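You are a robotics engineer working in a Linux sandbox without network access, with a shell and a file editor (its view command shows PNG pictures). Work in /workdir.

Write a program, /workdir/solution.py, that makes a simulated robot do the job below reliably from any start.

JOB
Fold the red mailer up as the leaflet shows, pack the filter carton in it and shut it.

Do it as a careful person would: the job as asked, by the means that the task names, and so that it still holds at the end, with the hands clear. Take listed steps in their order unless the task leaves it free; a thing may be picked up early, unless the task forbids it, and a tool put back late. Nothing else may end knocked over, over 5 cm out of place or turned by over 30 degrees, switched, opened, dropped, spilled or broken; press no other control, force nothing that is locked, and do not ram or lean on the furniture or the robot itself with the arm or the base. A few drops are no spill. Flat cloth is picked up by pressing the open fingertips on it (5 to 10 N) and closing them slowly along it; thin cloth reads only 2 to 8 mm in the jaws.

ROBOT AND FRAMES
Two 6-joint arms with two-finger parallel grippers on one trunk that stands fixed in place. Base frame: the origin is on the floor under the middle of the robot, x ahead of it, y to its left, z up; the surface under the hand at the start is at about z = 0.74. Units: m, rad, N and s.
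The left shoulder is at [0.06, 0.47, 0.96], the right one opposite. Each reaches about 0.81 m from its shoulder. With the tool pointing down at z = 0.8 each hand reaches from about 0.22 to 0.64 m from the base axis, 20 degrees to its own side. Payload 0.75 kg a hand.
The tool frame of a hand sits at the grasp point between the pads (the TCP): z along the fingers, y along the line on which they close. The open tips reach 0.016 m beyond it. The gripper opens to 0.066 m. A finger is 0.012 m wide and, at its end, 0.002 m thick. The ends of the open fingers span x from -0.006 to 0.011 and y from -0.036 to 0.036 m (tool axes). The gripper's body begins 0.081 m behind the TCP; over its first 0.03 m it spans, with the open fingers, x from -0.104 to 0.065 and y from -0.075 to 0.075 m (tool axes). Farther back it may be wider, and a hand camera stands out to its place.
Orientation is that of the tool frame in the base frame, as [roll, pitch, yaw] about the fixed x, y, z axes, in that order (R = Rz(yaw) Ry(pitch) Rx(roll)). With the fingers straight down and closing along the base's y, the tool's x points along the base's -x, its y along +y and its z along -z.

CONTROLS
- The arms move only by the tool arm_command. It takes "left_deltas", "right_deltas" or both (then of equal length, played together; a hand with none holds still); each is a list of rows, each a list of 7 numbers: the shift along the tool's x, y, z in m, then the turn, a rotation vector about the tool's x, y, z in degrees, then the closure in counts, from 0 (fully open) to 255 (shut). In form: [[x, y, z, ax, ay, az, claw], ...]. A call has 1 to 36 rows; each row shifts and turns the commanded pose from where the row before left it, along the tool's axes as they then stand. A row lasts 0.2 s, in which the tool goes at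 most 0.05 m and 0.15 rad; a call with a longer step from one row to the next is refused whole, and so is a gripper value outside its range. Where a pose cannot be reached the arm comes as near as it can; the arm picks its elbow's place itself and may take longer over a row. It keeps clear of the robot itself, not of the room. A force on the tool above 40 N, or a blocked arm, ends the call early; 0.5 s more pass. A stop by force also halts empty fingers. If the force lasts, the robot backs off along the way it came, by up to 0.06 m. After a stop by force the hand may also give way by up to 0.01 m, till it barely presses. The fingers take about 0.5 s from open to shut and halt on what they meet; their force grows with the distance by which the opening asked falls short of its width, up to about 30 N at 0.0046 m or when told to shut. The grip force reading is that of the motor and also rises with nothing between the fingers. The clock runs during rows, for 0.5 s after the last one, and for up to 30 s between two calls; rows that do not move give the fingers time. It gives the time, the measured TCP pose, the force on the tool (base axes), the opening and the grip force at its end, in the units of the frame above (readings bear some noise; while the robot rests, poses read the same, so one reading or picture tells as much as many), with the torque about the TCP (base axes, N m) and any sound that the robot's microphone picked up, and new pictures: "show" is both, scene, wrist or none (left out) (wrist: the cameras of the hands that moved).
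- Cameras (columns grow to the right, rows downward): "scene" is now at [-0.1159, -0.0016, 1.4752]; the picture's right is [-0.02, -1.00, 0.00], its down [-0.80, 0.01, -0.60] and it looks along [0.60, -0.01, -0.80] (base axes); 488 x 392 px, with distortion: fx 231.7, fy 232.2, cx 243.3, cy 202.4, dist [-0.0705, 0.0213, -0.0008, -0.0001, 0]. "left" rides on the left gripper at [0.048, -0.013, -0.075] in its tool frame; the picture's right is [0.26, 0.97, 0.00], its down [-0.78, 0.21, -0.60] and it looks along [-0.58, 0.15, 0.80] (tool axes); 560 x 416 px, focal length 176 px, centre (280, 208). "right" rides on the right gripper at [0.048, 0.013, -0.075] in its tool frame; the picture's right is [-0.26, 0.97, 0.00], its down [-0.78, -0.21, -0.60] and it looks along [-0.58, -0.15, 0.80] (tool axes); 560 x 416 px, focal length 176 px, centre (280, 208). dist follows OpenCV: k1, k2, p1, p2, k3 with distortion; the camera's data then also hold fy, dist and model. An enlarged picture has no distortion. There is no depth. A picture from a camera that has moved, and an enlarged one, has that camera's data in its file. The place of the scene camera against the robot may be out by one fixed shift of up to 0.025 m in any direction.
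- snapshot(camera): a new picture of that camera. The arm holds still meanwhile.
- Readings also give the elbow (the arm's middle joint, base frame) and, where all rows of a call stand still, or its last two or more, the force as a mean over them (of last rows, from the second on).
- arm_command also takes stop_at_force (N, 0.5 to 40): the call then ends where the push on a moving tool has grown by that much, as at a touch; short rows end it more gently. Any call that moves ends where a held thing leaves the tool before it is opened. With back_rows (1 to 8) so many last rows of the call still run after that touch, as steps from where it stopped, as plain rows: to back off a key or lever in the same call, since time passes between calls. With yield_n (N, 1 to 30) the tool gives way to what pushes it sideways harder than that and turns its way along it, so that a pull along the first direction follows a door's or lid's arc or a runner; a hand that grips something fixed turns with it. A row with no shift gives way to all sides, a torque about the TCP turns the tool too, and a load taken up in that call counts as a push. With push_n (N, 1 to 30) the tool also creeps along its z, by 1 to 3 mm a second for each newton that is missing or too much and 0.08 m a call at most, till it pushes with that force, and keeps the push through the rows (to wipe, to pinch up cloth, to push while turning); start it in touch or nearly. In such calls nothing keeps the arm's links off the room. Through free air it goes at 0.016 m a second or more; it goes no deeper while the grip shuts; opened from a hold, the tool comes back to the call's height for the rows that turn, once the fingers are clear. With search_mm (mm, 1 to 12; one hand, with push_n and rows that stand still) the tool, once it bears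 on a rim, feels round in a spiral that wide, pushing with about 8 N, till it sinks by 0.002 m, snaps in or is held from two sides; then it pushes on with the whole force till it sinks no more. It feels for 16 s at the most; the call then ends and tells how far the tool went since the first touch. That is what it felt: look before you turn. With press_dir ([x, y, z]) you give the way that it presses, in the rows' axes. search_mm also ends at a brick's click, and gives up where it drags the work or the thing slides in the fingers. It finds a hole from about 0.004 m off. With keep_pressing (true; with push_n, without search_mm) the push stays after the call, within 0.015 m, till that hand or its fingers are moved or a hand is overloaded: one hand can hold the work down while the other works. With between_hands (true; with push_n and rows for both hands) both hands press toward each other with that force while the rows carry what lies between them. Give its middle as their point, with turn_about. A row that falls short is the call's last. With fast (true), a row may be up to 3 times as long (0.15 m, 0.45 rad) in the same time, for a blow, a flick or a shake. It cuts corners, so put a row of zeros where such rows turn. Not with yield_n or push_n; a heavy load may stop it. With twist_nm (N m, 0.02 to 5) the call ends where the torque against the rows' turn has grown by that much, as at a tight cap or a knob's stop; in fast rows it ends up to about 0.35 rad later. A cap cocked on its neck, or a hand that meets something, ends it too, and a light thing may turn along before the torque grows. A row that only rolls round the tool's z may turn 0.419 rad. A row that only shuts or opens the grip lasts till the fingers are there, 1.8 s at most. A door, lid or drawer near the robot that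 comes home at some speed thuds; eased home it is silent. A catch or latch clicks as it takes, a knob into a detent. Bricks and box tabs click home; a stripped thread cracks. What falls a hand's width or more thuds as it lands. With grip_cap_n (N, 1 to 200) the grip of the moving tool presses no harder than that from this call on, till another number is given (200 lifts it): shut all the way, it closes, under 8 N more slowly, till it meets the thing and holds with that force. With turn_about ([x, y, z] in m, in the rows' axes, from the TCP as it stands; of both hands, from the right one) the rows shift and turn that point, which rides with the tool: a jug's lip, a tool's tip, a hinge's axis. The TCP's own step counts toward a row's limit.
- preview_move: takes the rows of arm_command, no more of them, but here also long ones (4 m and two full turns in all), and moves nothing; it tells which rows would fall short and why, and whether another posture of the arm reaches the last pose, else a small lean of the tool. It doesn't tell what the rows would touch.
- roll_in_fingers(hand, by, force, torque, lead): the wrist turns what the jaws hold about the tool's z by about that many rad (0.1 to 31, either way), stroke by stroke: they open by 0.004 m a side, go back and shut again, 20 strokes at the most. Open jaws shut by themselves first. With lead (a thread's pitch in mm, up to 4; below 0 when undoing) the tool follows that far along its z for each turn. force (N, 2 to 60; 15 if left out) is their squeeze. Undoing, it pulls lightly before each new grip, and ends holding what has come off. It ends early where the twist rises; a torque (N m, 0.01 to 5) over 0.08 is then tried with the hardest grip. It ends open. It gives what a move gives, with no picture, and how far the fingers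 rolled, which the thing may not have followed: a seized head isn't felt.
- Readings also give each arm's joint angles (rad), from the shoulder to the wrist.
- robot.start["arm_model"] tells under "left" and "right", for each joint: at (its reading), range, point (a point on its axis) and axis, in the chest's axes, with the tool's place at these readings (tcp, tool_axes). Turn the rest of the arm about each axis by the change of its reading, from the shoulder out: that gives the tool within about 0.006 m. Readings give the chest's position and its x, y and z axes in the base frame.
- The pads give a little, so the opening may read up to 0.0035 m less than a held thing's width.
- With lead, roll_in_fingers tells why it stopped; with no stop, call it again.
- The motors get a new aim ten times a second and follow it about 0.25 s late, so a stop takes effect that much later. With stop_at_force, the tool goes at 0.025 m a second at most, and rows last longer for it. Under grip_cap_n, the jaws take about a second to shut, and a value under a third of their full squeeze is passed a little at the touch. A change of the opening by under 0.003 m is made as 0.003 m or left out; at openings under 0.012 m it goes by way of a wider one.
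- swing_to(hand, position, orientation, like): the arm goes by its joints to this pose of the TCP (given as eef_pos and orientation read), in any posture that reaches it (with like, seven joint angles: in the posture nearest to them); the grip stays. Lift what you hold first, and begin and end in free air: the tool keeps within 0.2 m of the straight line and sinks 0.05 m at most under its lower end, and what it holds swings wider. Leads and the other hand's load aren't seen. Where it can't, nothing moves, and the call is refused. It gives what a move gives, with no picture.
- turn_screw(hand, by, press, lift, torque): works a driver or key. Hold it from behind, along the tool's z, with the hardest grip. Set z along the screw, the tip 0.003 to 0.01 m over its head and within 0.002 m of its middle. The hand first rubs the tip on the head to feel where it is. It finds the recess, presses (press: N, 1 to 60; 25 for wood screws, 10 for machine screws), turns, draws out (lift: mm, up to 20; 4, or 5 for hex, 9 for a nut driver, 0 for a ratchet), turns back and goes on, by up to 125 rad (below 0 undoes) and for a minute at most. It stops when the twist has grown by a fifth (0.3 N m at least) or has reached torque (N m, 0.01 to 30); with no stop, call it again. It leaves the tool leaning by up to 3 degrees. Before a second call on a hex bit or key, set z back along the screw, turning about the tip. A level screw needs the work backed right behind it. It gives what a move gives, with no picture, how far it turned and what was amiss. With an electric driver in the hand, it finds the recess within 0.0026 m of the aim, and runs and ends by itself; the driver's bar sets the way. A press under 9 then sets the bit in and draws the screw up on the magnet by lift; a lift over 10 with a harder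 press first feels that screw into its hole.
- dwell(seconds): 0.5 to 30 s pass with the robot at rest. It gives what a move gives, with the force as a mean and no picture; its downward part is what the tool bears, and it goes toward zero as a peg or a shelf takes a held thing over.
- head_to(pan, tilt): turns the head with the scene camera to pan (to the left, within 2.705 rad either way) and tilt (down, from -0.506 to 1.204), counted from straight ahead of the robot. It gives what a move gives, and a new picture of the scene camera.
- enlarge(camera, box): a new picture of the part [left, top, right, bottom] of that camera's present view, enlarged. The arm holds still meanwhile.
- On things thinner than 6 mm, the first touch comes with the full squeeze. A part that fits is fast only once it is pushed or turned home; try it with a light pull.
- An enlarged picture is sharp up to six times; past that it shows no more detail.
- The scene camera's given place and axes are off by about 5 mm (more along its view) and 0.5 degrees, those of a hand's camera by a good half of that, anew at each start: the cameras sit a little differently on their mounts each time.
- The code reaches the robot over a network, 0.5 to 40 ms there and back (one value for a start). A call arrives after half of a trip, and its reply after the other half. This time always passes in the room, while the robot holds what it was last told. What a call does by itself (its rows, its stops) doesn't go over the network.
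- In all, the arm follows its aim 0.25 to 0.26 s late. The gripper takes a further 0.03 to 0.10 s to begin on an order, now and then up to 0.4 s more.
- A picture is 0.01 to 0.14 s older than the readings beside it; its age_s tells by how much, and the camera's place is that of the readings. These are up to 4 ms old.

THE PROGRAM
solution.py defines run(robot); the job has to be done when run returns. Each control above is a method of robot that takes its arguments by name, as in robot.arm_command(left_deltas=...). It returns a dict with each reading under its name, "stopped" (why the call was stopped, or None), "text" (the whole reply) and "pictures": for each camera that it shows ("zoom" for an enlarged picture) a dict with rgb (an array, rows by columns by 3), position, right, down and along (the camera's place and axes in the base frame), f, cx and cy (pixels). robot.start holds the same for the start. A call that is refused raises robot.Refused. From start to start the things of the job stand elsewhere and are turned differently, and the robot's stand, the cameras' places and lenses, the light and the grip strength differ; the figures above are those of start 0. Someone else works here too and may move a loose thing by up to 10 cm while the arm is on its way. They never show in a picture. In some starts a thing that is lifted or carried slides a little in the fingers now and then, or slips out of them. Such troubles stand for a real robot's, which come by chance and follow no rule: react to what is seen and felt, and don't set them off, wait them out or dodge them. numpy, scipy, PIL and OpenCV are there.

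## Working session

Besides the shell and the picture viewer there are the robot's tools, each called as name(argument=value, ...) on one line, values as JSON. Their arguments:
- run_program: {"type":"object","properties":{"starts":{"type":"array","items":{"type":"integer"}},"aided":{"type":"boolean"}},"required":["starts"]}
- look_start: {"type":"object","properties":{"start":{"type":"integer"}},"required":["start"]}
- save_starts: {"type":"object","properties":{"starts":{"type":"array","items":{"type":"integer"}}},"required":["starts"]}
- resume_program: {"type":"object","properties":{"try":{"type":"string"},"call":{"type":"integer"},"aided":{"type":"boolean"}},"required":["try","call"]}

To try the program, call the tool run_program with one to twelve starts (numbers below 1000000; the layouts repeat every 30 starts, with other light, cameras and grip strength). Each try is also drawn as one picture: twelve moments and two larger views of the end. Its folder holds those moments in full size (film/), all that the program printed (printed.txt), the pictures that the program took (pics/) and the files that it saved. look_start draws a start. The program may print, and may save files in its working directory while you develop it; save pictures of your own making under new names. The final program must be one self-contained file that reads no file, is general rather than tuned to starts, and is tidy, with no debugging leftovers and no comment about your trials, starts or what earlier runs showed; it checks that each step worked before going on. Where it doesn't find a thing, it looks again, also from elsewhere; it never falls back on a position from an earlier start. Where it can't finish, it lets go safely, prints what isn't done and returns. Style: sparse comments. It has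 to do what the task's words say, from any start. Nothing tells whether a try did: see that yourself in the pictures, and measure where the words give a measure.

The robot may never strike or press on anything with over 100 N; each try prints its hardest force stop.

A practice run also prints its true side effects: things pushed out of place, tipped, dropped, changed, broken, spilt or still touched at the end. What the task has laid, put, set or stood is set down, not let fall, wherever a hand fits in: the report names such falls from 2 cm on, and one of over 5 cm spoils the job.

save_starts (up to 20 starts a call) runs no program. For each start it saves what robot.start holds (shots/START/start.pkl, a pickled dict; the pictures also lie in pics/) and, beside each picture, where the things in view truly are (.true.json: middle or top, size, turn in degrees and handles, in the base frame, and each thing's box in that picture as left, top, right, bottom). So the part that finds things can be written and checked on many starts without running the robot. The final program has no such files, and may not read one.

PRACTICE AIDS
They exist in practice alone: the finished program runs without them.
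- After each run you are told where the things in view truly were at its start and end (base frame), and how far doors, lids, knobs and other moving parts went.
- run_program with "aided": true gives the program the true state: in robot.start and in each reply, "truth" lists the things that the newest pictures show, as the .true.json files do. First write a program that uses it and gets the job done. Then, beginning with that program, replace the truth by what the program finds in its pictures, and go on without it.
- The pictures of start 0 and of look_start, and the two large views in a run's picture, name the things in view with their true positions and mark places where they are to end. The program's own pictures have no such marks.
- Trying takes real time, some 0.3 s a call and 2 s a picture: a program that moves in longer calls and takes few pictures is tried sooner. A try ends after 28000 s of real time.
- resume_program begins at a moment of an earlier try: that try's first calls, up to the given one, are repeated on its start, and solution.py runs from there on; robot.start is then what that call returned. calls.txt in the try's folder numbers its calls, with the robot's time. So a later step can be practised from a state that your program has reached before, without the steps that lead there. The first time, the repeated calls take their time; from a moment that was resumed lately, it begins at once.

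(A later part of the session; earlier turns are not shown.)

```bash
cd /workdir && cat src/h_walls.py src/i_lid.py
```

```text
# ---------------------------------------------------------------- folding

# Where the mailer has to lie for the hands to get at the front wall, at the back wall and at the rest.
FRONT_PLACE, BACK_PLACE, TRAY_PLACE = on_table(372, -50, 0), on_table(343, -30, -32), on_table(408, 12, -90)


def sprung(peak):
    """The angle by which a crease springs back."""
    return min(peak, 4.6 + 0.46 * peak, 68.0)


def ear(side, end):
    return ("front ear" if end < 0 else "back ear"), side


def side_chain(side):
    return [(name, side) for name in ("outer", "top", "inner")]


class Folder(Hands):
    def pry(self, arm, crease, azimuth, length, grip, top=39):
        """Bends a flat flap up a little: one finger stands behind its crease, the other clamps its edge."""
        out, crease = heading(azimuth), vec(*crease, 0)

        def pose(point, tilt, across):
            return self.at(point - across * (out * cos(tilt) + EZ * sin(tilt)), leaning(azimuth, -tilt, 0))

        def outer(distance, z, tilt):
            return pose(crease + out * distance + EZ * z, tilt, gap / 2)

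        gap, down = min(65.0, length + 9), -EZ * (grip + 2)
        self.reach({arm: outer(length + 6, 10, -8)}, gap)
        self.move({arm: [Way(outer(length + 6, 1, -8)), Way(outer(length + 6, 1, -8), None, -2 * EZ),
                         Way(outer(length - 1, 1, -8), None, self.direction(-2 * out - 2 * EZ)),
                         Way(outer(length - 1, 1, -2.4), None, down)]}, 25)
        self.note("pressed", arm)
        self.move({arm: [Way(outer(length - 1, 1, -2.4), 0, down)]}, 20, grip_cap_n=grip)
        self.note("clamped", arm)
        pivot = crease - out * 3 + EZ * (CARD + 1)
        path = [Way(pose(pivot, angle - 3, -length / 2 - 2), 0, down) for angle in np.linspace(3, top, 14)]
        self.move({arm: path[:1]}, 40)
        self.move({arm: path[1:]}, 40)
        self.note("pried", arm)
        last = path[-1].pose
        loose = last.moved(EZ * 3)
        self.move({arm: [Way(last, 0), Way(loose, gap), Way(loose), Way(loose),
                         Way(loose.moved(-last.R[:, 2] * 25 + self.direction(out * 3)))]}, 60)
        self.move({arm: [Way(Pose(last.p + EZ * 70, path[0].pose.R))]}, 120, free=True, grip_cap_n=200)

    def arc(self, side, x, angle, R, radius=46.0, force=0.06):
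        """Closed fingers behind the front (-1) or the back wall (1) as it stands at an angle."""
        out = EY * side
        along, normal = out * cos(angle) + EZ * sin(angle), out * sin(angle) - EZ * cos(angle)
        slope = np.degrees(np.arctan2(-R[2, 2], -side * R[1, 2])) + 22
        face = along if angle > slope else out * cos(slope) + EZ * sin(slope)
        corner = vec(x, side * HALF_Y, CARD / 2) + along * WALL - face * (WALL - radius) + normal * CARD / 2
        tip = corner + 2 * R[:, 1] * np.sign(R[:, 1] @ normal) + abs(R[:, 0] @ normal) * 4 * normal
        return Way(self.at(tip, R), 0, self.mailer.R @ normal * -force * sprung(angle) * 46 / radius)

    def set_crease(self, arm, arc, start, peak, wait=13):
        """Folds a flap past its place, waits for the crease to take, and lets it spring back."""
        self.move({arm: [arc(angle) for angle in np.linspace(start, peak - 12, 16)]}, 60)
        self.move({arm: [arc(angle) for angle in np.linspace(peak - 9, peak, 4)]}, 30)
        self.note("peak", arm)
        self.take(self.robot.dwell(seconds=wait))
        self.note("dwelt", arm)
        self.move({arm: [Way(arc(angle).pose) for angle in np.linspace(peak, 70, 8)]}, 90)
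        self.note("released", arm)

    def fold_front(self, peak):
        self.press({self.left: self.at((-35, 25, CARD + 2), leaning(90, 30, 90))}, 60, 14)
        R = leaning(-85, 35, 0)
        self.reach({self.right: self.at((-35, -116, 4), R)}, 0)
        self.move({self.right: [Way(self.at((-35, -102, 3), R))]}, 40)
        self.set_crease(self.right, lambda angle: self.arc(-1, -35, angle, R), 15, peak)
        self.angles["front"] = 85.0
        self.leave(self.left, self.right)

    def fold_back(self, peak):
        self.press({self.right: self.at((131, -15, CARD + 1), leaning(-12, 36, -90))}, 0, 16)

        def way(x, y, z, lean):
            return Way(self.at((x, y, z), leaning(90, lean, 0)))

        self.reach({self.left: way(-20, 262, 5, 45).pose}, 0)
        self.move({self.left: [way(-20, 246, 3, 45)]}, 40)
        self.move({self.left: [way(-20, 240, 28, 55), way(-20, 222, 40, 63), way(-20, 190, 48, 66), way(-15, 160, 58, 72),
                               way(-10, 130, 68, 78), way(-2, 100, 68, 78), way(10, 80, 62, 72)]}, 60)

        def arc(angle):
            return self.arc(1, 20, angle, leaning(90, np.interp(angle, (70, 150), (68, 48)), 0), 64)

        self.set_crease(self.left, arc, 80, peak)
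        self.angles["back"] = 83.0
        self.leave(self.left, self.right, back=70, up=20)

    def hold_floor(self, side):
        """The hand of one side presses the floor down."""
        self.press({self.arm_at(side): self.at((25, -16, CARD + 1), leaning(0, 18, -90), side)}, 0, 12, back=70, up=10)

    def fold_ear(self, side, end, peak, radius=31.0, height=28.0):
        """Sweeps the front (-1) or the back ear (1) of one side in."""
        arm = self.arm_at(side)
        wall = self.angles["front" if end < 0 else "back"]
        hinge = vec(85, end * (HALF_Y + height * cos(wall)), height)

        def arc(angle):
            azimuth = np.interp(angle, (0, 140), (10, -22) if end > 0 else (-5, 0))
            R = leaning(azimuth, np.interp(angle, (0, 140), (45, 52 if end > 0 else 47)), azimuth - 90)
            along, normal = vec(cos(angle), -end * sin(angle), 0), vec(sin(angle), end * cos(angle), 0)
            tip = hinge + along * radius + normal * (CARD / 2 + 5 * abs(R[:, 0] @ normal) + 2 * abs(R[:, 1] @ normal))
            return Way(self.at(tip, R, side), 0, self.direction(-0.025 * sprung(max(angle, 0)) * normal, side))

        self.reach({arm: arc(-25).pose}, 0, back=40, up=0)
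        self.note("at ear", arm)
        self.set_crease(arm, arc, -10, peak)
        self.angles[ear(side, end)] = 85.0
        self.leave(arm, back=50, up=0)

    def straighten(self, side, end):
        """Pushes the front (-1) or the back wall (1) upright, till its ears stand on the floor."""
        arm, R = self.arm_at(side), leaning(0, 46, -70)
        stroke = ((100, 112, 100), (100, 48, 100)) if end > 0 else ((70, -84, 38), (70, -58, 38))
        away, home = (self.at(point, R, side) for point in stroke)
        self.reach({arm: away}, 0, back=50, up=0)
        self.move({arm: [Way(home, None, self.direction(-end * EY))]}, 40)
        self.note("upright", arm)
        self.move({arm: [Way(away)]}, 90)
        self.leave(arm, back=50, up=0)

    def check_raised(self, side):
        view = self.zoom(*self.framing())
        chains = [dict(zip(side_chain(side), angles)) for angles in ((0, 0, 0), (10, 6, 5), (13, 8, 7), (16, 10, 8))]
        scores = [fit_mailer(view, self.mailer, {**self.angles, **chain}, side_chain(side), (5, 3)).score for chain in chains]
        self.note("raised %s" % np.round(scores))
        if scores[0] == max(scores):
            raise Stopped("the side wall is not on the finger")

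    def roll_side(self, side, y=-17.0):
        """Raises an outer wall, rolls the inner wall over it and presses its tab home."""
        arm, holder = self.arm_at(side), self.arm_at(-side)

        def way(outer, top, inner, lean, gap, radius=37.0, force=0.0):
            frame = placed({("outer", 1): outer, ("top", 1): top, ("inner", 1): inner})["inner", 1]
            R = leaning(0, lean, np.interp(outer, (0, 70), (-175, -90)))
            tip = frame((148.2 + radius, y, -CARD / 2 - 1))
            if outer + top + inner < 95:
                tip = frame((199.3, y, 0)) - 11 * EZ
            return Way(self.at(tip + gap / 2 * R[:, 1], R, side), gap, self.direction(force * frame.R[:, 2], side))

        # The other hand tips the mailer, so that a finger fits under the flat wall.
        grip = self.grasp_front(-side, 50, 30, 25)
        tipped = Pose((-side * HALF_X, 0, 3), about(EY, -6 * side)) @ Pose((side * HALF_X, 0, 0))
        self.move({holder: [Way(self.mailer @ tipped @ grip)]}, 40)
        self.note("lifted", holder)
        R = leaning(0, 40, -175)
        self.reach({arm: self.at((216, y, 13), R, side)}, 0)
        self.move({arm: [Way(self.at((194, y, 13), R, side))]}, 40)
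        self.move({arm: [way(14, 4, 3, 40, 0), way(19, 7, 5, 38, 0)],
                   holder: [Way(self.mailer @ grip), Way(self.mailer @ grip, None, -5 * EZ)]}, 30)
        self.note("down", arm)
        self.check_raised(side)
        self.move({arm: [way(*stage) for stage in (
            (26, 10, 8, 34, 0), (40, 11, 10, 30, 0), (55, 11, 10, 24, 0), (70, 11, 10, 20, 0, 40),
            (88, 12, 10, 18, 0, 39, 1), (90, 25, 12, 18, 30, 38, 2), (90, 40, 12, 18, 50, 37, 3),
            (90, 60, 12, 18, 58, 37, 3), (90, 80, 12, 18, 58, 37, 3), (90, 100, 12, 18, 52, 37, 3),
            (90, 115, 15, 16, 44, 37, 3))]}, 40)
        self.note("over", arm)
        self.release(holder)
        self.park(holder)
        self.move({arm: [way(90, 115, 30, 10, 36, 37, 2)]}, 30)
        self.take(self.robot.dwell(seconds=6))
        self.note("dwelt", arm)
        self.move({arm: [way(90, 100, 55, 2, 28, 37, 2), way(90, 95, 66, -4, 23, 36, 1)]}, 30)
        self.note("rolled", arm)
        seated = self.seat_tab(side, y)
        self.release(arm, 26 if seated else OPEN)
        chain = side_chain(side)
        self.angles.update(zip(chain, (90.0, 82.0, 97.0) if seated else (50.0, 53.0, 44.0)))
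        if seated:
            self.angles.update(dict.fromkeys(["front", "back", ear(side, -1), ear(side, 1)], 89.0))
            self.loose = [name for name in self.loose if name not in (*chain[1:], ear(side, -1), ear(side, 1))]

    def seat_tab(self, side, y):
        """Squeezes a double wall shut and strokes it down in a light grip till its tab clicks into the floor."""
        arm = self.arm_at(side)

        def way(x, z, lean, gap, force=0.0):
            return Way(self.at((x, y, z), leaning(0, lean, -90), side), gap, -force * EZ)

        self.sounds = []
        for stage in ((82, 24, -1, 15), (84, 24, 3, 9), (84.5, 24, 0, 0)):
            self.move({arm: [way(*stage)] * 2}, 30)
            self.note("squeezed", arm)
        if not 6.5 < arm.width < 11.5:
            return False
        for grip in (12, 15, 18):
            self.move({arm: [way(84.5, 24, 0, 13, 3)] * 2}, 30)
            self.note("eased", arm)
            self.move({arm: [way(84.5, 24, 0, 0, 6)] * 6}, 30, grip_cap_n=grip)
            self.note("pinched", arm)
            for z, force in ((23, 12), (21, 16), (18, 19), (15, 21), (12, 22), (10, 25)):
                home = "click" in self.sounds and force > 20
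                self.move({arm: [way(84.5, z, 0, 0, force)]}, 20)
                self.note("down %d" % force, arm)
                if home:
                    break
            if "click" in self.sounds:
                return True
            self.move({arm: [way(84.5, 16, 0, 0), way(84.5, 16, 0, 13), way(84.5, 16, 0, 13)]}, 30)
        return False


# ---------------------------------------------------------------- packing and shutting

CARTON_PLACE = on_table(525, -275, 90)


class Packer(Folder):
    def take_carton(self, target, depth=13.0):
        """Lifts the carton a little and turns it, clear of the mailer. Returns the hand's pose for the target."""
        arm, options = self.right, []
        measure = self.clearance(arm)
        for half, camera in np.ndindex(2, 2):
            grip = Pose((0, 0, CARTON[2] - depth), leaning(0, 0, 90 + 180 * camera))
            take, put = self.carton @ Pose(R=about(EZ, 180 * half)) @ grip, target @ grip
            q = [arm.joints_for(pose) for pose in (take, put)]
            room = [measure(arm.joints_for(pose.moved(EZ * 30))) / 30 for pose in (take, put) if pose.p[1] < -110]
            score = sum(min(value, 0.4) for value in (*map(arm.margin, q), *room)) - 0.03 * abs(q[0][5] - q[1][5])
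            options.append((score, take, put))
        self.note("grips %s" % np.round([100 * o[0] for o in options]))
        _, take, put = max(options, key=lambda option: option[0])
        self.reach({arm: take}, OPEN, back=45, up=0, watch=self.watch_carton)
        self.move({arm: [Way(take, 0)] * 6}, grip_cap_n=25)
        self.note("took", arm)
        self.carrying = take
        self.check_hold()
        self.move({arm: [Way(take.moved(EZ * 15))]}, 60, free=True)
        turning = vec(np.clip(take.p[0], 380, 440), -265, take.p[2] + 18)
        self.move({arm: [Way(Pose(turning, R)) for R in (take.R, take.toward(put, 0.5).R, put.R)]}, 120, free=True)
        self.check_hold()
        return put

    def check_hold(self):
        if abs(self.right.width - CARTON[0]) > 5:
            raise Stopped("the carton is not between the fingers")

    def put_carton(self, put, gap):
        arm = self.right
        self.check_hold()
        self.move({arm: [Way(put.moved(-put.R[:, 2] * 10))]}, 60, free=True)
        self.move({arm: [Way(put, None, -2 * EZ)]}, 25)
        self.note("down", arm)
        self.carrying = None
        self.move({arm: [Way(put, gap), Way(put), Way(put), Way(put), Way(put.moved(-put.R[:, 2] * 68))]}, 60,
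                  grip_cap_n=200)

    def carton_in_the_way(self):
        x, y, _ = self.carton(block(*zip(CARTON * -0.5, CARTON * 0.5))).T
        return np.any((y > -215) | (np.abs(x - TRAY_PLACE.p[0] + 17) < 60) & (y > -300))

    def set_carton_aside(self):
        if np.linalg.norm(self.body() - CARTON_PLACE.p, axis=1).min() < 75:
            self.bring(self.mailer.moved((TURNING_PLACE - self.mailer(BLANK_MIDDLE)) * (1, 1, 0)), 30)
            self.find_carton()
        put = self.take_carton(CARTON_PLACE)
        self.move({self.right: [Way(put.moved(EZ * 15))]}, 120, free=True)
        self.carton = CARTON_PLACE
        self.put_carton(put, OPEN)

    def pack(self, tilt=14.0):
        """Puts the carton in, leaning the hand away from the upright lid."""
        arm = self.right
        if np.linalg.norm((self.body() - self.carton.p)[:, :2], axis=1).min() < 90:
            self.bring(on_table(390, 80, -90), 20)
            self.find_carton()
            return self.set_carton_aside()
        edge = self.mailer @ Pose((0, -19, CARD), about(EX, tilt))
        put = self.take_carton(edge @ Pose((0, CARTON[0] / 2, 0), about(EZ, 90)))
        over = put.moved(-put.R[:, 2] * 68)
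        beside = over.moved(self.direction(EX * 165))
        self.move({arm: [Way(Pose((*beside.p[:2], TABLE + 35), put.R)), Way(beside), Way(over)]}, 120, free=True)
        self.note("over", arm)
        self.put_carton(put, 57)
        self.move({arm: [Way(over.moved(self.direction(vec(60, -20, 30))))]}, free=True)

    def hold_carton(self, side):
        """The hand of one side presses the carton, and so the mailer, down."""
        pose = self.at((10, -3, CARD + CARTON[2]), leaning(-85, 28, -90), side)
        self.press({self.arm_at(side): pose}, 0, 12, back=60, up=10)

    def fold_tuck(self, peak, side=1):
        """Takes the tuck flap by its side and rolls it over toward the front."""
        arm = self.arm_at(side)
        grip = mirrored(Pose((54, 204.3 + 22, 0), axes(vec(-cos(15), -sin(15), 0), -EZ)), side)

        def way(angle, gap=0):
            return Way(self.mailer @ placed({**self.angles, "tuck": angle})["tuck"] @ grip, gap)

        start = self.angles["tuck"]
        self.reach({arm: way(start).pose}, 40, back=50, up=0)
        self.move({arm: [way(start)] * 5}, grip_cap_n=200)
        self.note("tuck held", arm)
        for angles in np.array_split(np.linspace(start, peak, 12), 3):
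            self.move({arm: [way(angle) for angle in angles]}, 90)
            self.note("tuck", arm)
        self.move({arm: [way(angle) for angle in np.linspace(peak, peak - 52, 5)]}, 90)
        self.note("tuck back", arm)
        self.release(arm, 30, 50)
        self.angles["tuck"] = 56.0

    def fold_wing(self, side, peak, radius=33.0, height=108.0):
        """Sweeps a wing of the upright lid in."""
        arm = self.arm_at(side)

        def arc(angle):
            lid = np.interp(angle, (0, 30, 70, 140), (0, 10, 5, -8))
            hinge = vec(77, HALF_Y + 1 - (height - WALL) * sin(lid), height)
            azimuth = np.interp(angle, (0, 140), (10, -22))
            R = leaning(azimuth, np.interp(angle, (0, 140), (55, 58)), azimuth - 90)
            along, normal = vec(cos(angle), -sin(angle), 0), vec(sin(angle), cos(angle), 0)
            tip = hinge + along * radius + normal * (CARD / 2 + 5 * abs(R[:, 0] @ normal) + 2 * abs(R[:, 1] @ normal))
            return Way(self.at(tip, R, side), 0, self.direction(-0.04 * sprung(max(angle, 0)) * normal, side))

        self.reach({arm: arc(-25).pose}, 0, back=40, up=0)
        self.set_crease(arm, arc, -10, peak)
        self.angles["wing", side] = 88.0
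        self.leave(arm, back=50, up=0)

    def leave_carton(self, side):
        arm = self.arm_at(side)
        here = self.planned(arm)
        self.move({arm: [Way(here.moved(self.direction(vec(*shift), side)))
                         for shift in ((0, 0, 0), (0, -3, 6), (3, -32, 55), (40, -50, 80))]}, free=True)

    def shut_lid(self):
        """Clamps the corner of lid and tuck flap between the fingertips, leads the flap in and presses the lid home."""
        arm = self.right

        def way(lid, tuck, ahead, aside, gap, force, off=0.0):
            R = about(EX, ahead) @ leaning(0, aside, 180)
            across = vec(0, cos(ahead), sin(ahead))
            frames = placed({**self.angles, "lid": lid, "tuck": tuck or 0})
            if tuck:
                middle = frames["tuck"]((0, 204.3 + 32.5, -CARD / 2)) + across * gap / 2
            else:
                middle = frames["lid"]((0, 204.3 - 31, -CARD / 2)) - across * gap / 2
            middle += vec(0, -sin(ahead), cos(ahead)) * (off + 5 * sin(aside))
            return Way(self.at(middle, R), gap, -force * EZ)

        tuck = self.angles["tuck"]
        self.reach({arm: way(0, tuck, 0, 28, 44, 0, 10).pose}, 44, back=20, up=0)
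        for stage in ((2, tuck + 6, 0, 26, 44, 1), (8, 80, 0, 22, 44, 3), (16, 100, 0, 18, 44, 4), (16, 100, 0, 18, 32, 4),
                      (24, 112, 0, 15, 32, 4), (35, 116, 5, 12, 32, 4), (50, 116, 18, 8, 32, 3), (62, 116, 28, 5, 32, 3),
                      (71, 114, 34, 5, 32, 3), (72, None, 15, 5, 38, 3), (74, None, 5, 5, 60, 3), (82, None, 2, 5, 60, 3),
                      (92, None, 0, 5, 60, 5)):
            self.move({arm: [way(*stage)]}, 40)
            self.note("lid %s" % (stage,), arm)
        self.take(self.robot.dwell(seconds=15))
        self.note("dwelt", arm)
        self.move({arm: [way(92, None, 0, 5, 60, 0), way(90, None, 0, 5, 60, 0, 25)]}, 30)
        self.note("off", arm)
        self.angles.update(lid=91.0, tuck=88.0)
        self.leave(arm)
```

```bash
cd /workdir && cat src/j_job.py dev/devlib.py dev/xlib.py dev/x1.py; cat dev/lg.sh
```

```text
# ---------------------------------------------------------------- the job

class Job(Packer):
    def achieve(self, what, done, action, place=None, creases=(), within=12.0, tries=4):
        """Repeats an action till the pictures show that it has worked."""
        for _ in range(tries):
            if done():
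                return
            before = dict(self.angles)
            try:
                if place:
                    self.bring(place, within)
                self.note("== " + what)
                action()
            except Stopped as stop:
                self.note("stopped: %s" % stop)
                self.back_off()
                within = max(within / 2, 8)
            self.park(*self.arms)
            self.look(creases, before)
        if not done():
            raise Failure(f"the robot did not manage {what}")

    def folded(self, crease, angle):
        return lambda: self.angles[crease] > angle

    def clear_the_way(self):
        def done():
            self.find_carton()
            return not self.carton_in_the_way()

        self.achieve("to set the carton aside", done, self.set_carton_aside, tries=6)

    def raise_front(self):
        def action():
            if self.angles["front"] > 7:
                self.fold_front(140)
            else:
                self.pry(self.right, (-45, -HALF_Y), -90, WALL, 19)
                self.angles["front"] = 13.0

        self.achieve("to fold the front wall up", self.folded("front", 74), action, FRONT_PLACE, ["front"], tries=8)

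    def raise_back(self):
        def lift_tuck():
            self.pry(self.left, (-20, 204.3), 90, 46.5, 18)
            self.angles["tuck"] = 15.0

        self.achieve("to get under the lid", self.folded("tuck", 7), lift_tuck, FRONT_PLACE, ["tuck"], tries=6)
        self.achieve("to fold the back wall up", self.folded("back", 70), lambda: self.fold_back(147),
                     BACK_PLACE, ["back", "lid"], within=8)

    def fold_ears(self):
        for side in (1, -1):
            def open_ends():
                return [end for end in (-1, 1) if self.angles[ear(side, end)] < 68]

            def action():
                self.hold_floor(-side)
                for end in open_ends():
                    self.fold_ear(side, end, 142)
                self.leave(self.arm_at(-side), back=80, up=10)

            self.achieve("to fold the ears in", lambda: not open_ends(), action, TRAY_PLACE,
                         ["back", "front", ear(side, -1), ear(side, 1)])

    def square_walls(self):
        def leaning_ends():
            return [end for end, wall in ((1, "back"), (-1, "front")) if self.angles[wall] < 80]

        def action():
            self.hold_floor(1)
            for end in leaning_ends():
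                self.straighten(-1, end)
            self.leave(self.right, back=80, up=10)

        self.achieve("to set the walls upright", lambda: not leaning_ends(), action, TRAY_PLACE, ["back", "front"])

    def roll_sides(self):
        for side in (-1, 1):
            self.achieve("to lock the side walls", self.folded(("outer", side), 84), lambda: self.roll_side(side),
                         TRAY_PLACE, [("outer", side)])

    def pack_carton(self):
        def action():
            self.find_carton()
            self.pack()

        self.achieve("to pack the carton", self.carton_is_in, action, TRAY_PLACE, within=14, tries=6)

    def fold_flaps(self):
        for side in (1, -1):
            def action():
                self.hold_carton(-side)
                if self.angles["tuck"] < 40:
                    self.fold_tuck(112, side)
                if self.angles["wing", side] < 76:
                    self.fold_wing(side, 142)
                self.leave_carton(-side)

            self.achieve("to fold the lid's flaps in", lambda: self.angles["tuck"] > 40 and self.angles["wing", side] > 76,
                         action, TRAY_PLACE, ["lid", "tuck", ("wing", side)], within=24)

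    def close(self):
        self.achieve("to shut the lid", self.folded("lid", 85), self.shut_lid, TRAY_PLACE, ["lid"], within=32, tries=1)

    def stages(self):
        return [("find the mailer", self.get_bearings), ("make room", self.clear_the_way),
                ("fold the front wall up", self.raise_front), ("fold the back wall up", self.raise_back),
                ("fold the ears in", self.fold_ears), ("set the walls upright", self.square_walls),
                ("lock the side walls", self.roll_sides), ("pack the carton", self.pack_carton),
                ("fold the lid's flaps in", self.fold_flaps), ("shut the lid", self.close)]


def run(robot):
    job = Job(robot)
    stages = job.stages()
    try:
        while stages:
            stages[0][1]()
            stages.pop(0)
        print("The mailer is folded, packed and shut.")
    except (Failure, robot.Refused) as trouble:
        print(f"Gave up: {trouble}. Not done: {', '.join(name for name, _ in stages)}.")
        job.back_off()


# ---- dev only
import pickle, base64, zlib, time, traceback
np.set_printoptions(precision=1, suppress=True, linewidth=200)
_LOG = open('log.txt', 'w')
def log(*a): print(*a, file=_LOG, flush=True)
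class Spy:
    def __init__(s, robot, n=0):
        s.robot, s.start, s.n, s.Refused, s.truth, s.hist = robot, robot.start, n, robot.Refused, {}, []
        s.fresh = set(); s.note(robot.start)
    def note(s, r):
        if 'truth' in r:
            s.fresh = {t['name'] for t in r['truth']}
            for t in r['truth']:
                o = s.truth.get(t['name'])
                if o and t['name'] in ('red mailer', 'filter carton') and np.linalg.norm(np.subtract(o['centre'], t['centre'])) > 0.012:
                    log('   JUMP', s.n, t['name'], o['centre'], o['yaw'], '->', t['centre'], t['yaw'], t['tilt'], 'hands', [r.get(k + '_eef_pos') for k in ('left', 'right')])
            s.truth.update({t['name']: t for t in r['truth']})
    def __getattr__(s, name):
        def call(**kw):
            r = getattr(s.robot, name)(**kw); s.n += 1; s.note(r)
            for k in r:
                if not k.startswith(('left_', 'right_', 'left joints', 'right joints', 'taken', 'chest', 'head', 'time_s', 'text', 'pictures', 'truth', 'stopped')) and 'times' not in k and 'stops' not in k: log('   KEY', s.n, k, str(r[k])[:200])
            if r.get('stopped'): log('   STOPPED', s.n, r['stopped'][:62], *(np.array(r.get(k + '_eef_pos')) * 1000 for k in ('left', 'right')))
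            return r
        return call
def true_name(k):
    if isinstance(k, str): return 'red mailer ' + {'front': 'front wall', 'back': 'back wall', 'lid': 'lid', 'tuck': 'tuck flap'}[k]
    return 'red mailer ' + ('left ' if k[1] < 0 else 'right ') + {'outer': 'outer wall', 'top': 'wall top', 'inner': 'inner wall', 'wing': 'lid wing'}.get(k[0], k[0])
def short(k): return k if isinstance(k, str) else ('L' if k[1] < 0 else 'R') + k[0].replace('front ', 'f').replace('back ', 'b')
def true_angles(b):
    return {k: b.robot.truth[true_name(k)]['now'] for k in PANELS if k != 'floor' and true_name(k) in b.robot.truth}
def true_pose(b):
    m = b.robot.truth['red mailer']; return on_table(1000 * m['centre'][0], 1000 * m['centre'][1], m['yaw'])
def tr(b, tag=''):
    m = b.robot.truth.get('red mailer')
    if m: log(f'[{b.robot.n}] {tag} | box', np.array(m['centre']) * 1000, m['yaw'], m['tilt'], '' if 'red mailer' in b.robot.fresh else '(old)',
        ' '.join(f"{short(k)}={v:.0f}{'' if true_name(k) in b.robot.fresh else '?'}" for k, v in true_angles(b).items() if abs(v) > 1))
def where(b, arm, tag=''):
    g = arm.flange(arm.goal) @ arm.hand; B = b.mailer.inv()
    log(f'[{b.robot.n}] {tag} {arm.name} at', B(arm.pose.p), 'err', B.R @ (arm.pose.p - g.p), 'F', b.reply[arm.name + '_force'], 'w %.1f' % arm.width)
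def checkpoint(b, name, quiet=False):
    r, rep = b.robot, b.reply; b.robot = None; b.reply = {k: v for k, v in rep.items() if k not in ('pictures', 'truth')}
    b.scene.__dict__.pop('evidence', None); keep = {k: getattr(b.scene, k) for k in ('rgb', 'red')}; b.scene.rgb = None; b.scene.red = np.zeros(keep['red'].shape, bool)
    def plain(o):
        if isinstance(o, Arm): return ('@armref', o.name)
        if isinstance(o, Pose): return ('@pose', o.p, o.R)
        if isinstance(o, View): return ('@view', plain(o.__dict__))
        if isinstance(o, dict): return {k: plain(v) for k, v in o.items()}
        if isinstance(o, (list, tuple)) and type(o) in (list, tuple): return type(o)(plain(v) for v in o)
        return o
    st = (plain(b.__dict__), {a.name: plain(a.__dict__) for a in b.arms}, r.n, r.truth)
    open(f'ck_{name}.pkl', 'wb').write(zlib.compress(pickle.dumps(st)))
    b.robot, b.reply = r, rep; b.scene.__dict__.update(keep); quiet or log(f'== checkpoint {name} at call {r.n}, t={rep.get("time_s")}')
def restore(cls, robot):
    d, arms, n, truth = pickle.loads(zlib.decompress(base64.b64decode(STATE)))
    spy = Spy(robot, n); spy.truth = {**truth, **spy.truth}
    b = cls.__new__(cls); A = {k: Arm.__new__(Arm) for k in arms}
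    def live(o):
        if isinstance(o, tuple) and o and isinstance(o[0], str) and o[0][:1] == '@':
            if o[0] == '@armref': return A[o[1]]
            if o[0] == '@pose': return Pose(o[1], o[2])
            v = View.__new__(View); v.__dict__.update(live(o[1])); return v
        if isinstance(o, dict): return {k: live(v) for k, v in o.items()}
        if type(o) in (list, tuple): return type(o)(live(v) for v in o)
        return o
    for k in arms: A[k].__dict__.update(live(arms[k]))
    b.__dict__.update(dict(loose=list(CREASES), untouched=False, carton=None)); b.__dict__.update(live(d)); b.robot = spy
    b.angles = {**dict.fromkeys(CREASES, 0.0), **b.angles}
    return b
def run(robot):
    t0 = time.time(); cls = globals().get('Job', Packer)
    b = restore(cls, robot) if STATE else cls(Spy(robot))
    try: experiment(b)
    except Exception: log(traceback.format_exc()[-1200:]); print('EXC')
    log('done: calls', b.robot.n, 'real %.0f' % (time.time() - t0))
DRY = False
def look(b, tag, P=(0, 30, 30), r=230):
    v = b.zoom(b.mailer(P), r); tr(b, tag); return v
def ang(b, k): return b.robot.truth[true_name(k)]['now']
def sync(b):
    t = true_pose(b)
    if not hasattr(b, 'shift'): b.shift = b.mailer @ t.inv()
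    b.mailer = b.shift @ t; b.angles = true_angles(b)
def has_truth(b): return not DRY and 'red mailer' in b.robot.truth and hasattr(b, 'shift')
def note(b, tag, arm=None):
    if DRY: return
    txt = ''
    if tag.startswith('=='): checkpoint(b, 'c%d' % b.robot.n, True)
    if arm:
        g = b.planned(arm); B = b.mailer.inv()
        txt = f"{arm.name[0]} {B(arm.pose.p)} err{B.R @ (arm.pose.p - g.p)} rot{np.degrees(B.R @ rotvec_of(arm.pose.R @ g.R.T))} F{B.R @ vec(*b.reply[arm.name + '_force'])} w{arm.width:.1f}"
    if not has_truth(b): return log(f"[{b.robot.n}] {tag} {txt}")
    m = b.robot.truth['red mailer']
    t = b.mailer.inv() @ b.shift @ true_pose(b); now = true_angles(b); old = getattr(b, 'noted', {}); b.noted = {**now, **{k: v for k, v in old.items() if abs(now[k] - v) < 1}}
    log(f"[{b.robot.n}] {tag} {txt} | d{t.p[:2]} {t.yaw:.0f} z{m['centre'][2]*1000-740:.0f} t{m['tilt']}", ' '.join(f"{short(k)}={v:.0f}" for k, v in now.items() if abs(v - old.get(k, 0)) >= 1))
def note_found(b):
    if 'red mailer' in b.robot.truth: b.shift = b.mailer @ true_pose(b).inv()
    log(f'[{b.robot.n}] found', b.mailer.p, '%.1f' % b.mailer.yaw, 'shift', (b.mailer.p - true_pose(b).p, wrap(b.mailer.yaw - true_pose(b).yaw)) if hasattr(b, 'shift') else '')
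def note_calibration(b, arm, good):
    log(f'[{b.robot.n}] calibrated', arm.name, good, getattr(arm, 'quality', None), 'offs', np.degrees(arm.offsets), 'hand', arm.hand.p, np.degrees(rotvec_of(arm.hand.R)))
def note_sight(b, s):
    if DRY: return
    txt = ' '.join(f"{short(k)}={v:.0f}" for k, v in s.angles.items() if abs(v) > 3 and k in b.loose)
    if has_truth(b):
        t = s.pose.inv() @ b.shift @ true_pose(b); now = true_angles(b)
        txt += f" | off{t.p[:2]} {t.yaw:.1f} " + ' '.join(f"TRUE {short(k)}={v:.0f}" for k, v in now.items() if abs(v - s.angles[k]) > 3.5)
    log(f"[{b.robot.n}] t{b.reply.get('time_s', 0):.0f} SEEN {s.pose.p[:2]} {s.pose.yaw:.0f} h{s.hits:.2f} {txt}")
def true_carton(b):
    c = b.robot.truth['filter carton']; return b.shift @ on_table(1000 * c['centre'][0], 1000 * c['centre'][1], c['yaw'])
def note_carton(b, pose, score, hits):
    txt = ''
    if has_truth(b) and 'filter carton' in b.robot.truth:
        t = pose.inv() @ true_carton(b); txt = f"off{t.p[:2]} {wrap(2 * t.yaw) / 2:.1f}"
    log(f"[{b.robot.n}] CARTON {pose.p[:2]} {pose.yaw:.0f} s{score:.2f} h{hits:.2f} {txt}")
for _f in (note, note_found, note_calibration, note_sight, note_carton): setattr(Rig, _f.__name__, _f)
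def stages(b, first=0, last=99):
    for k, (name, go) in enumerate(b.stages()):
        if first <= k <= last:
            log('#### stage', k, name)
            try: go()
            except Failure as e:
                log('GAVE UP', e); print('GAVE UP', k, name, e); checkpoint(b, 'fail'); b.back_off(); return False
            checkpoint(b, str(k))
    print('stages done; robot s', b.reply.get('time_s')); return True
def experiment(b):
    stages(b, 0, 9)
#!/bin/bash
# lg.sh RUN START from-pattern [n lines]
awk -v p="$3" '$0 ~ p {f=1} f' /workdir/runs/$1_start$2/log.txt | grep -v "stops so far\|left the tool" | head -n ${4:-30} | cut -c1-${5:-230}
```

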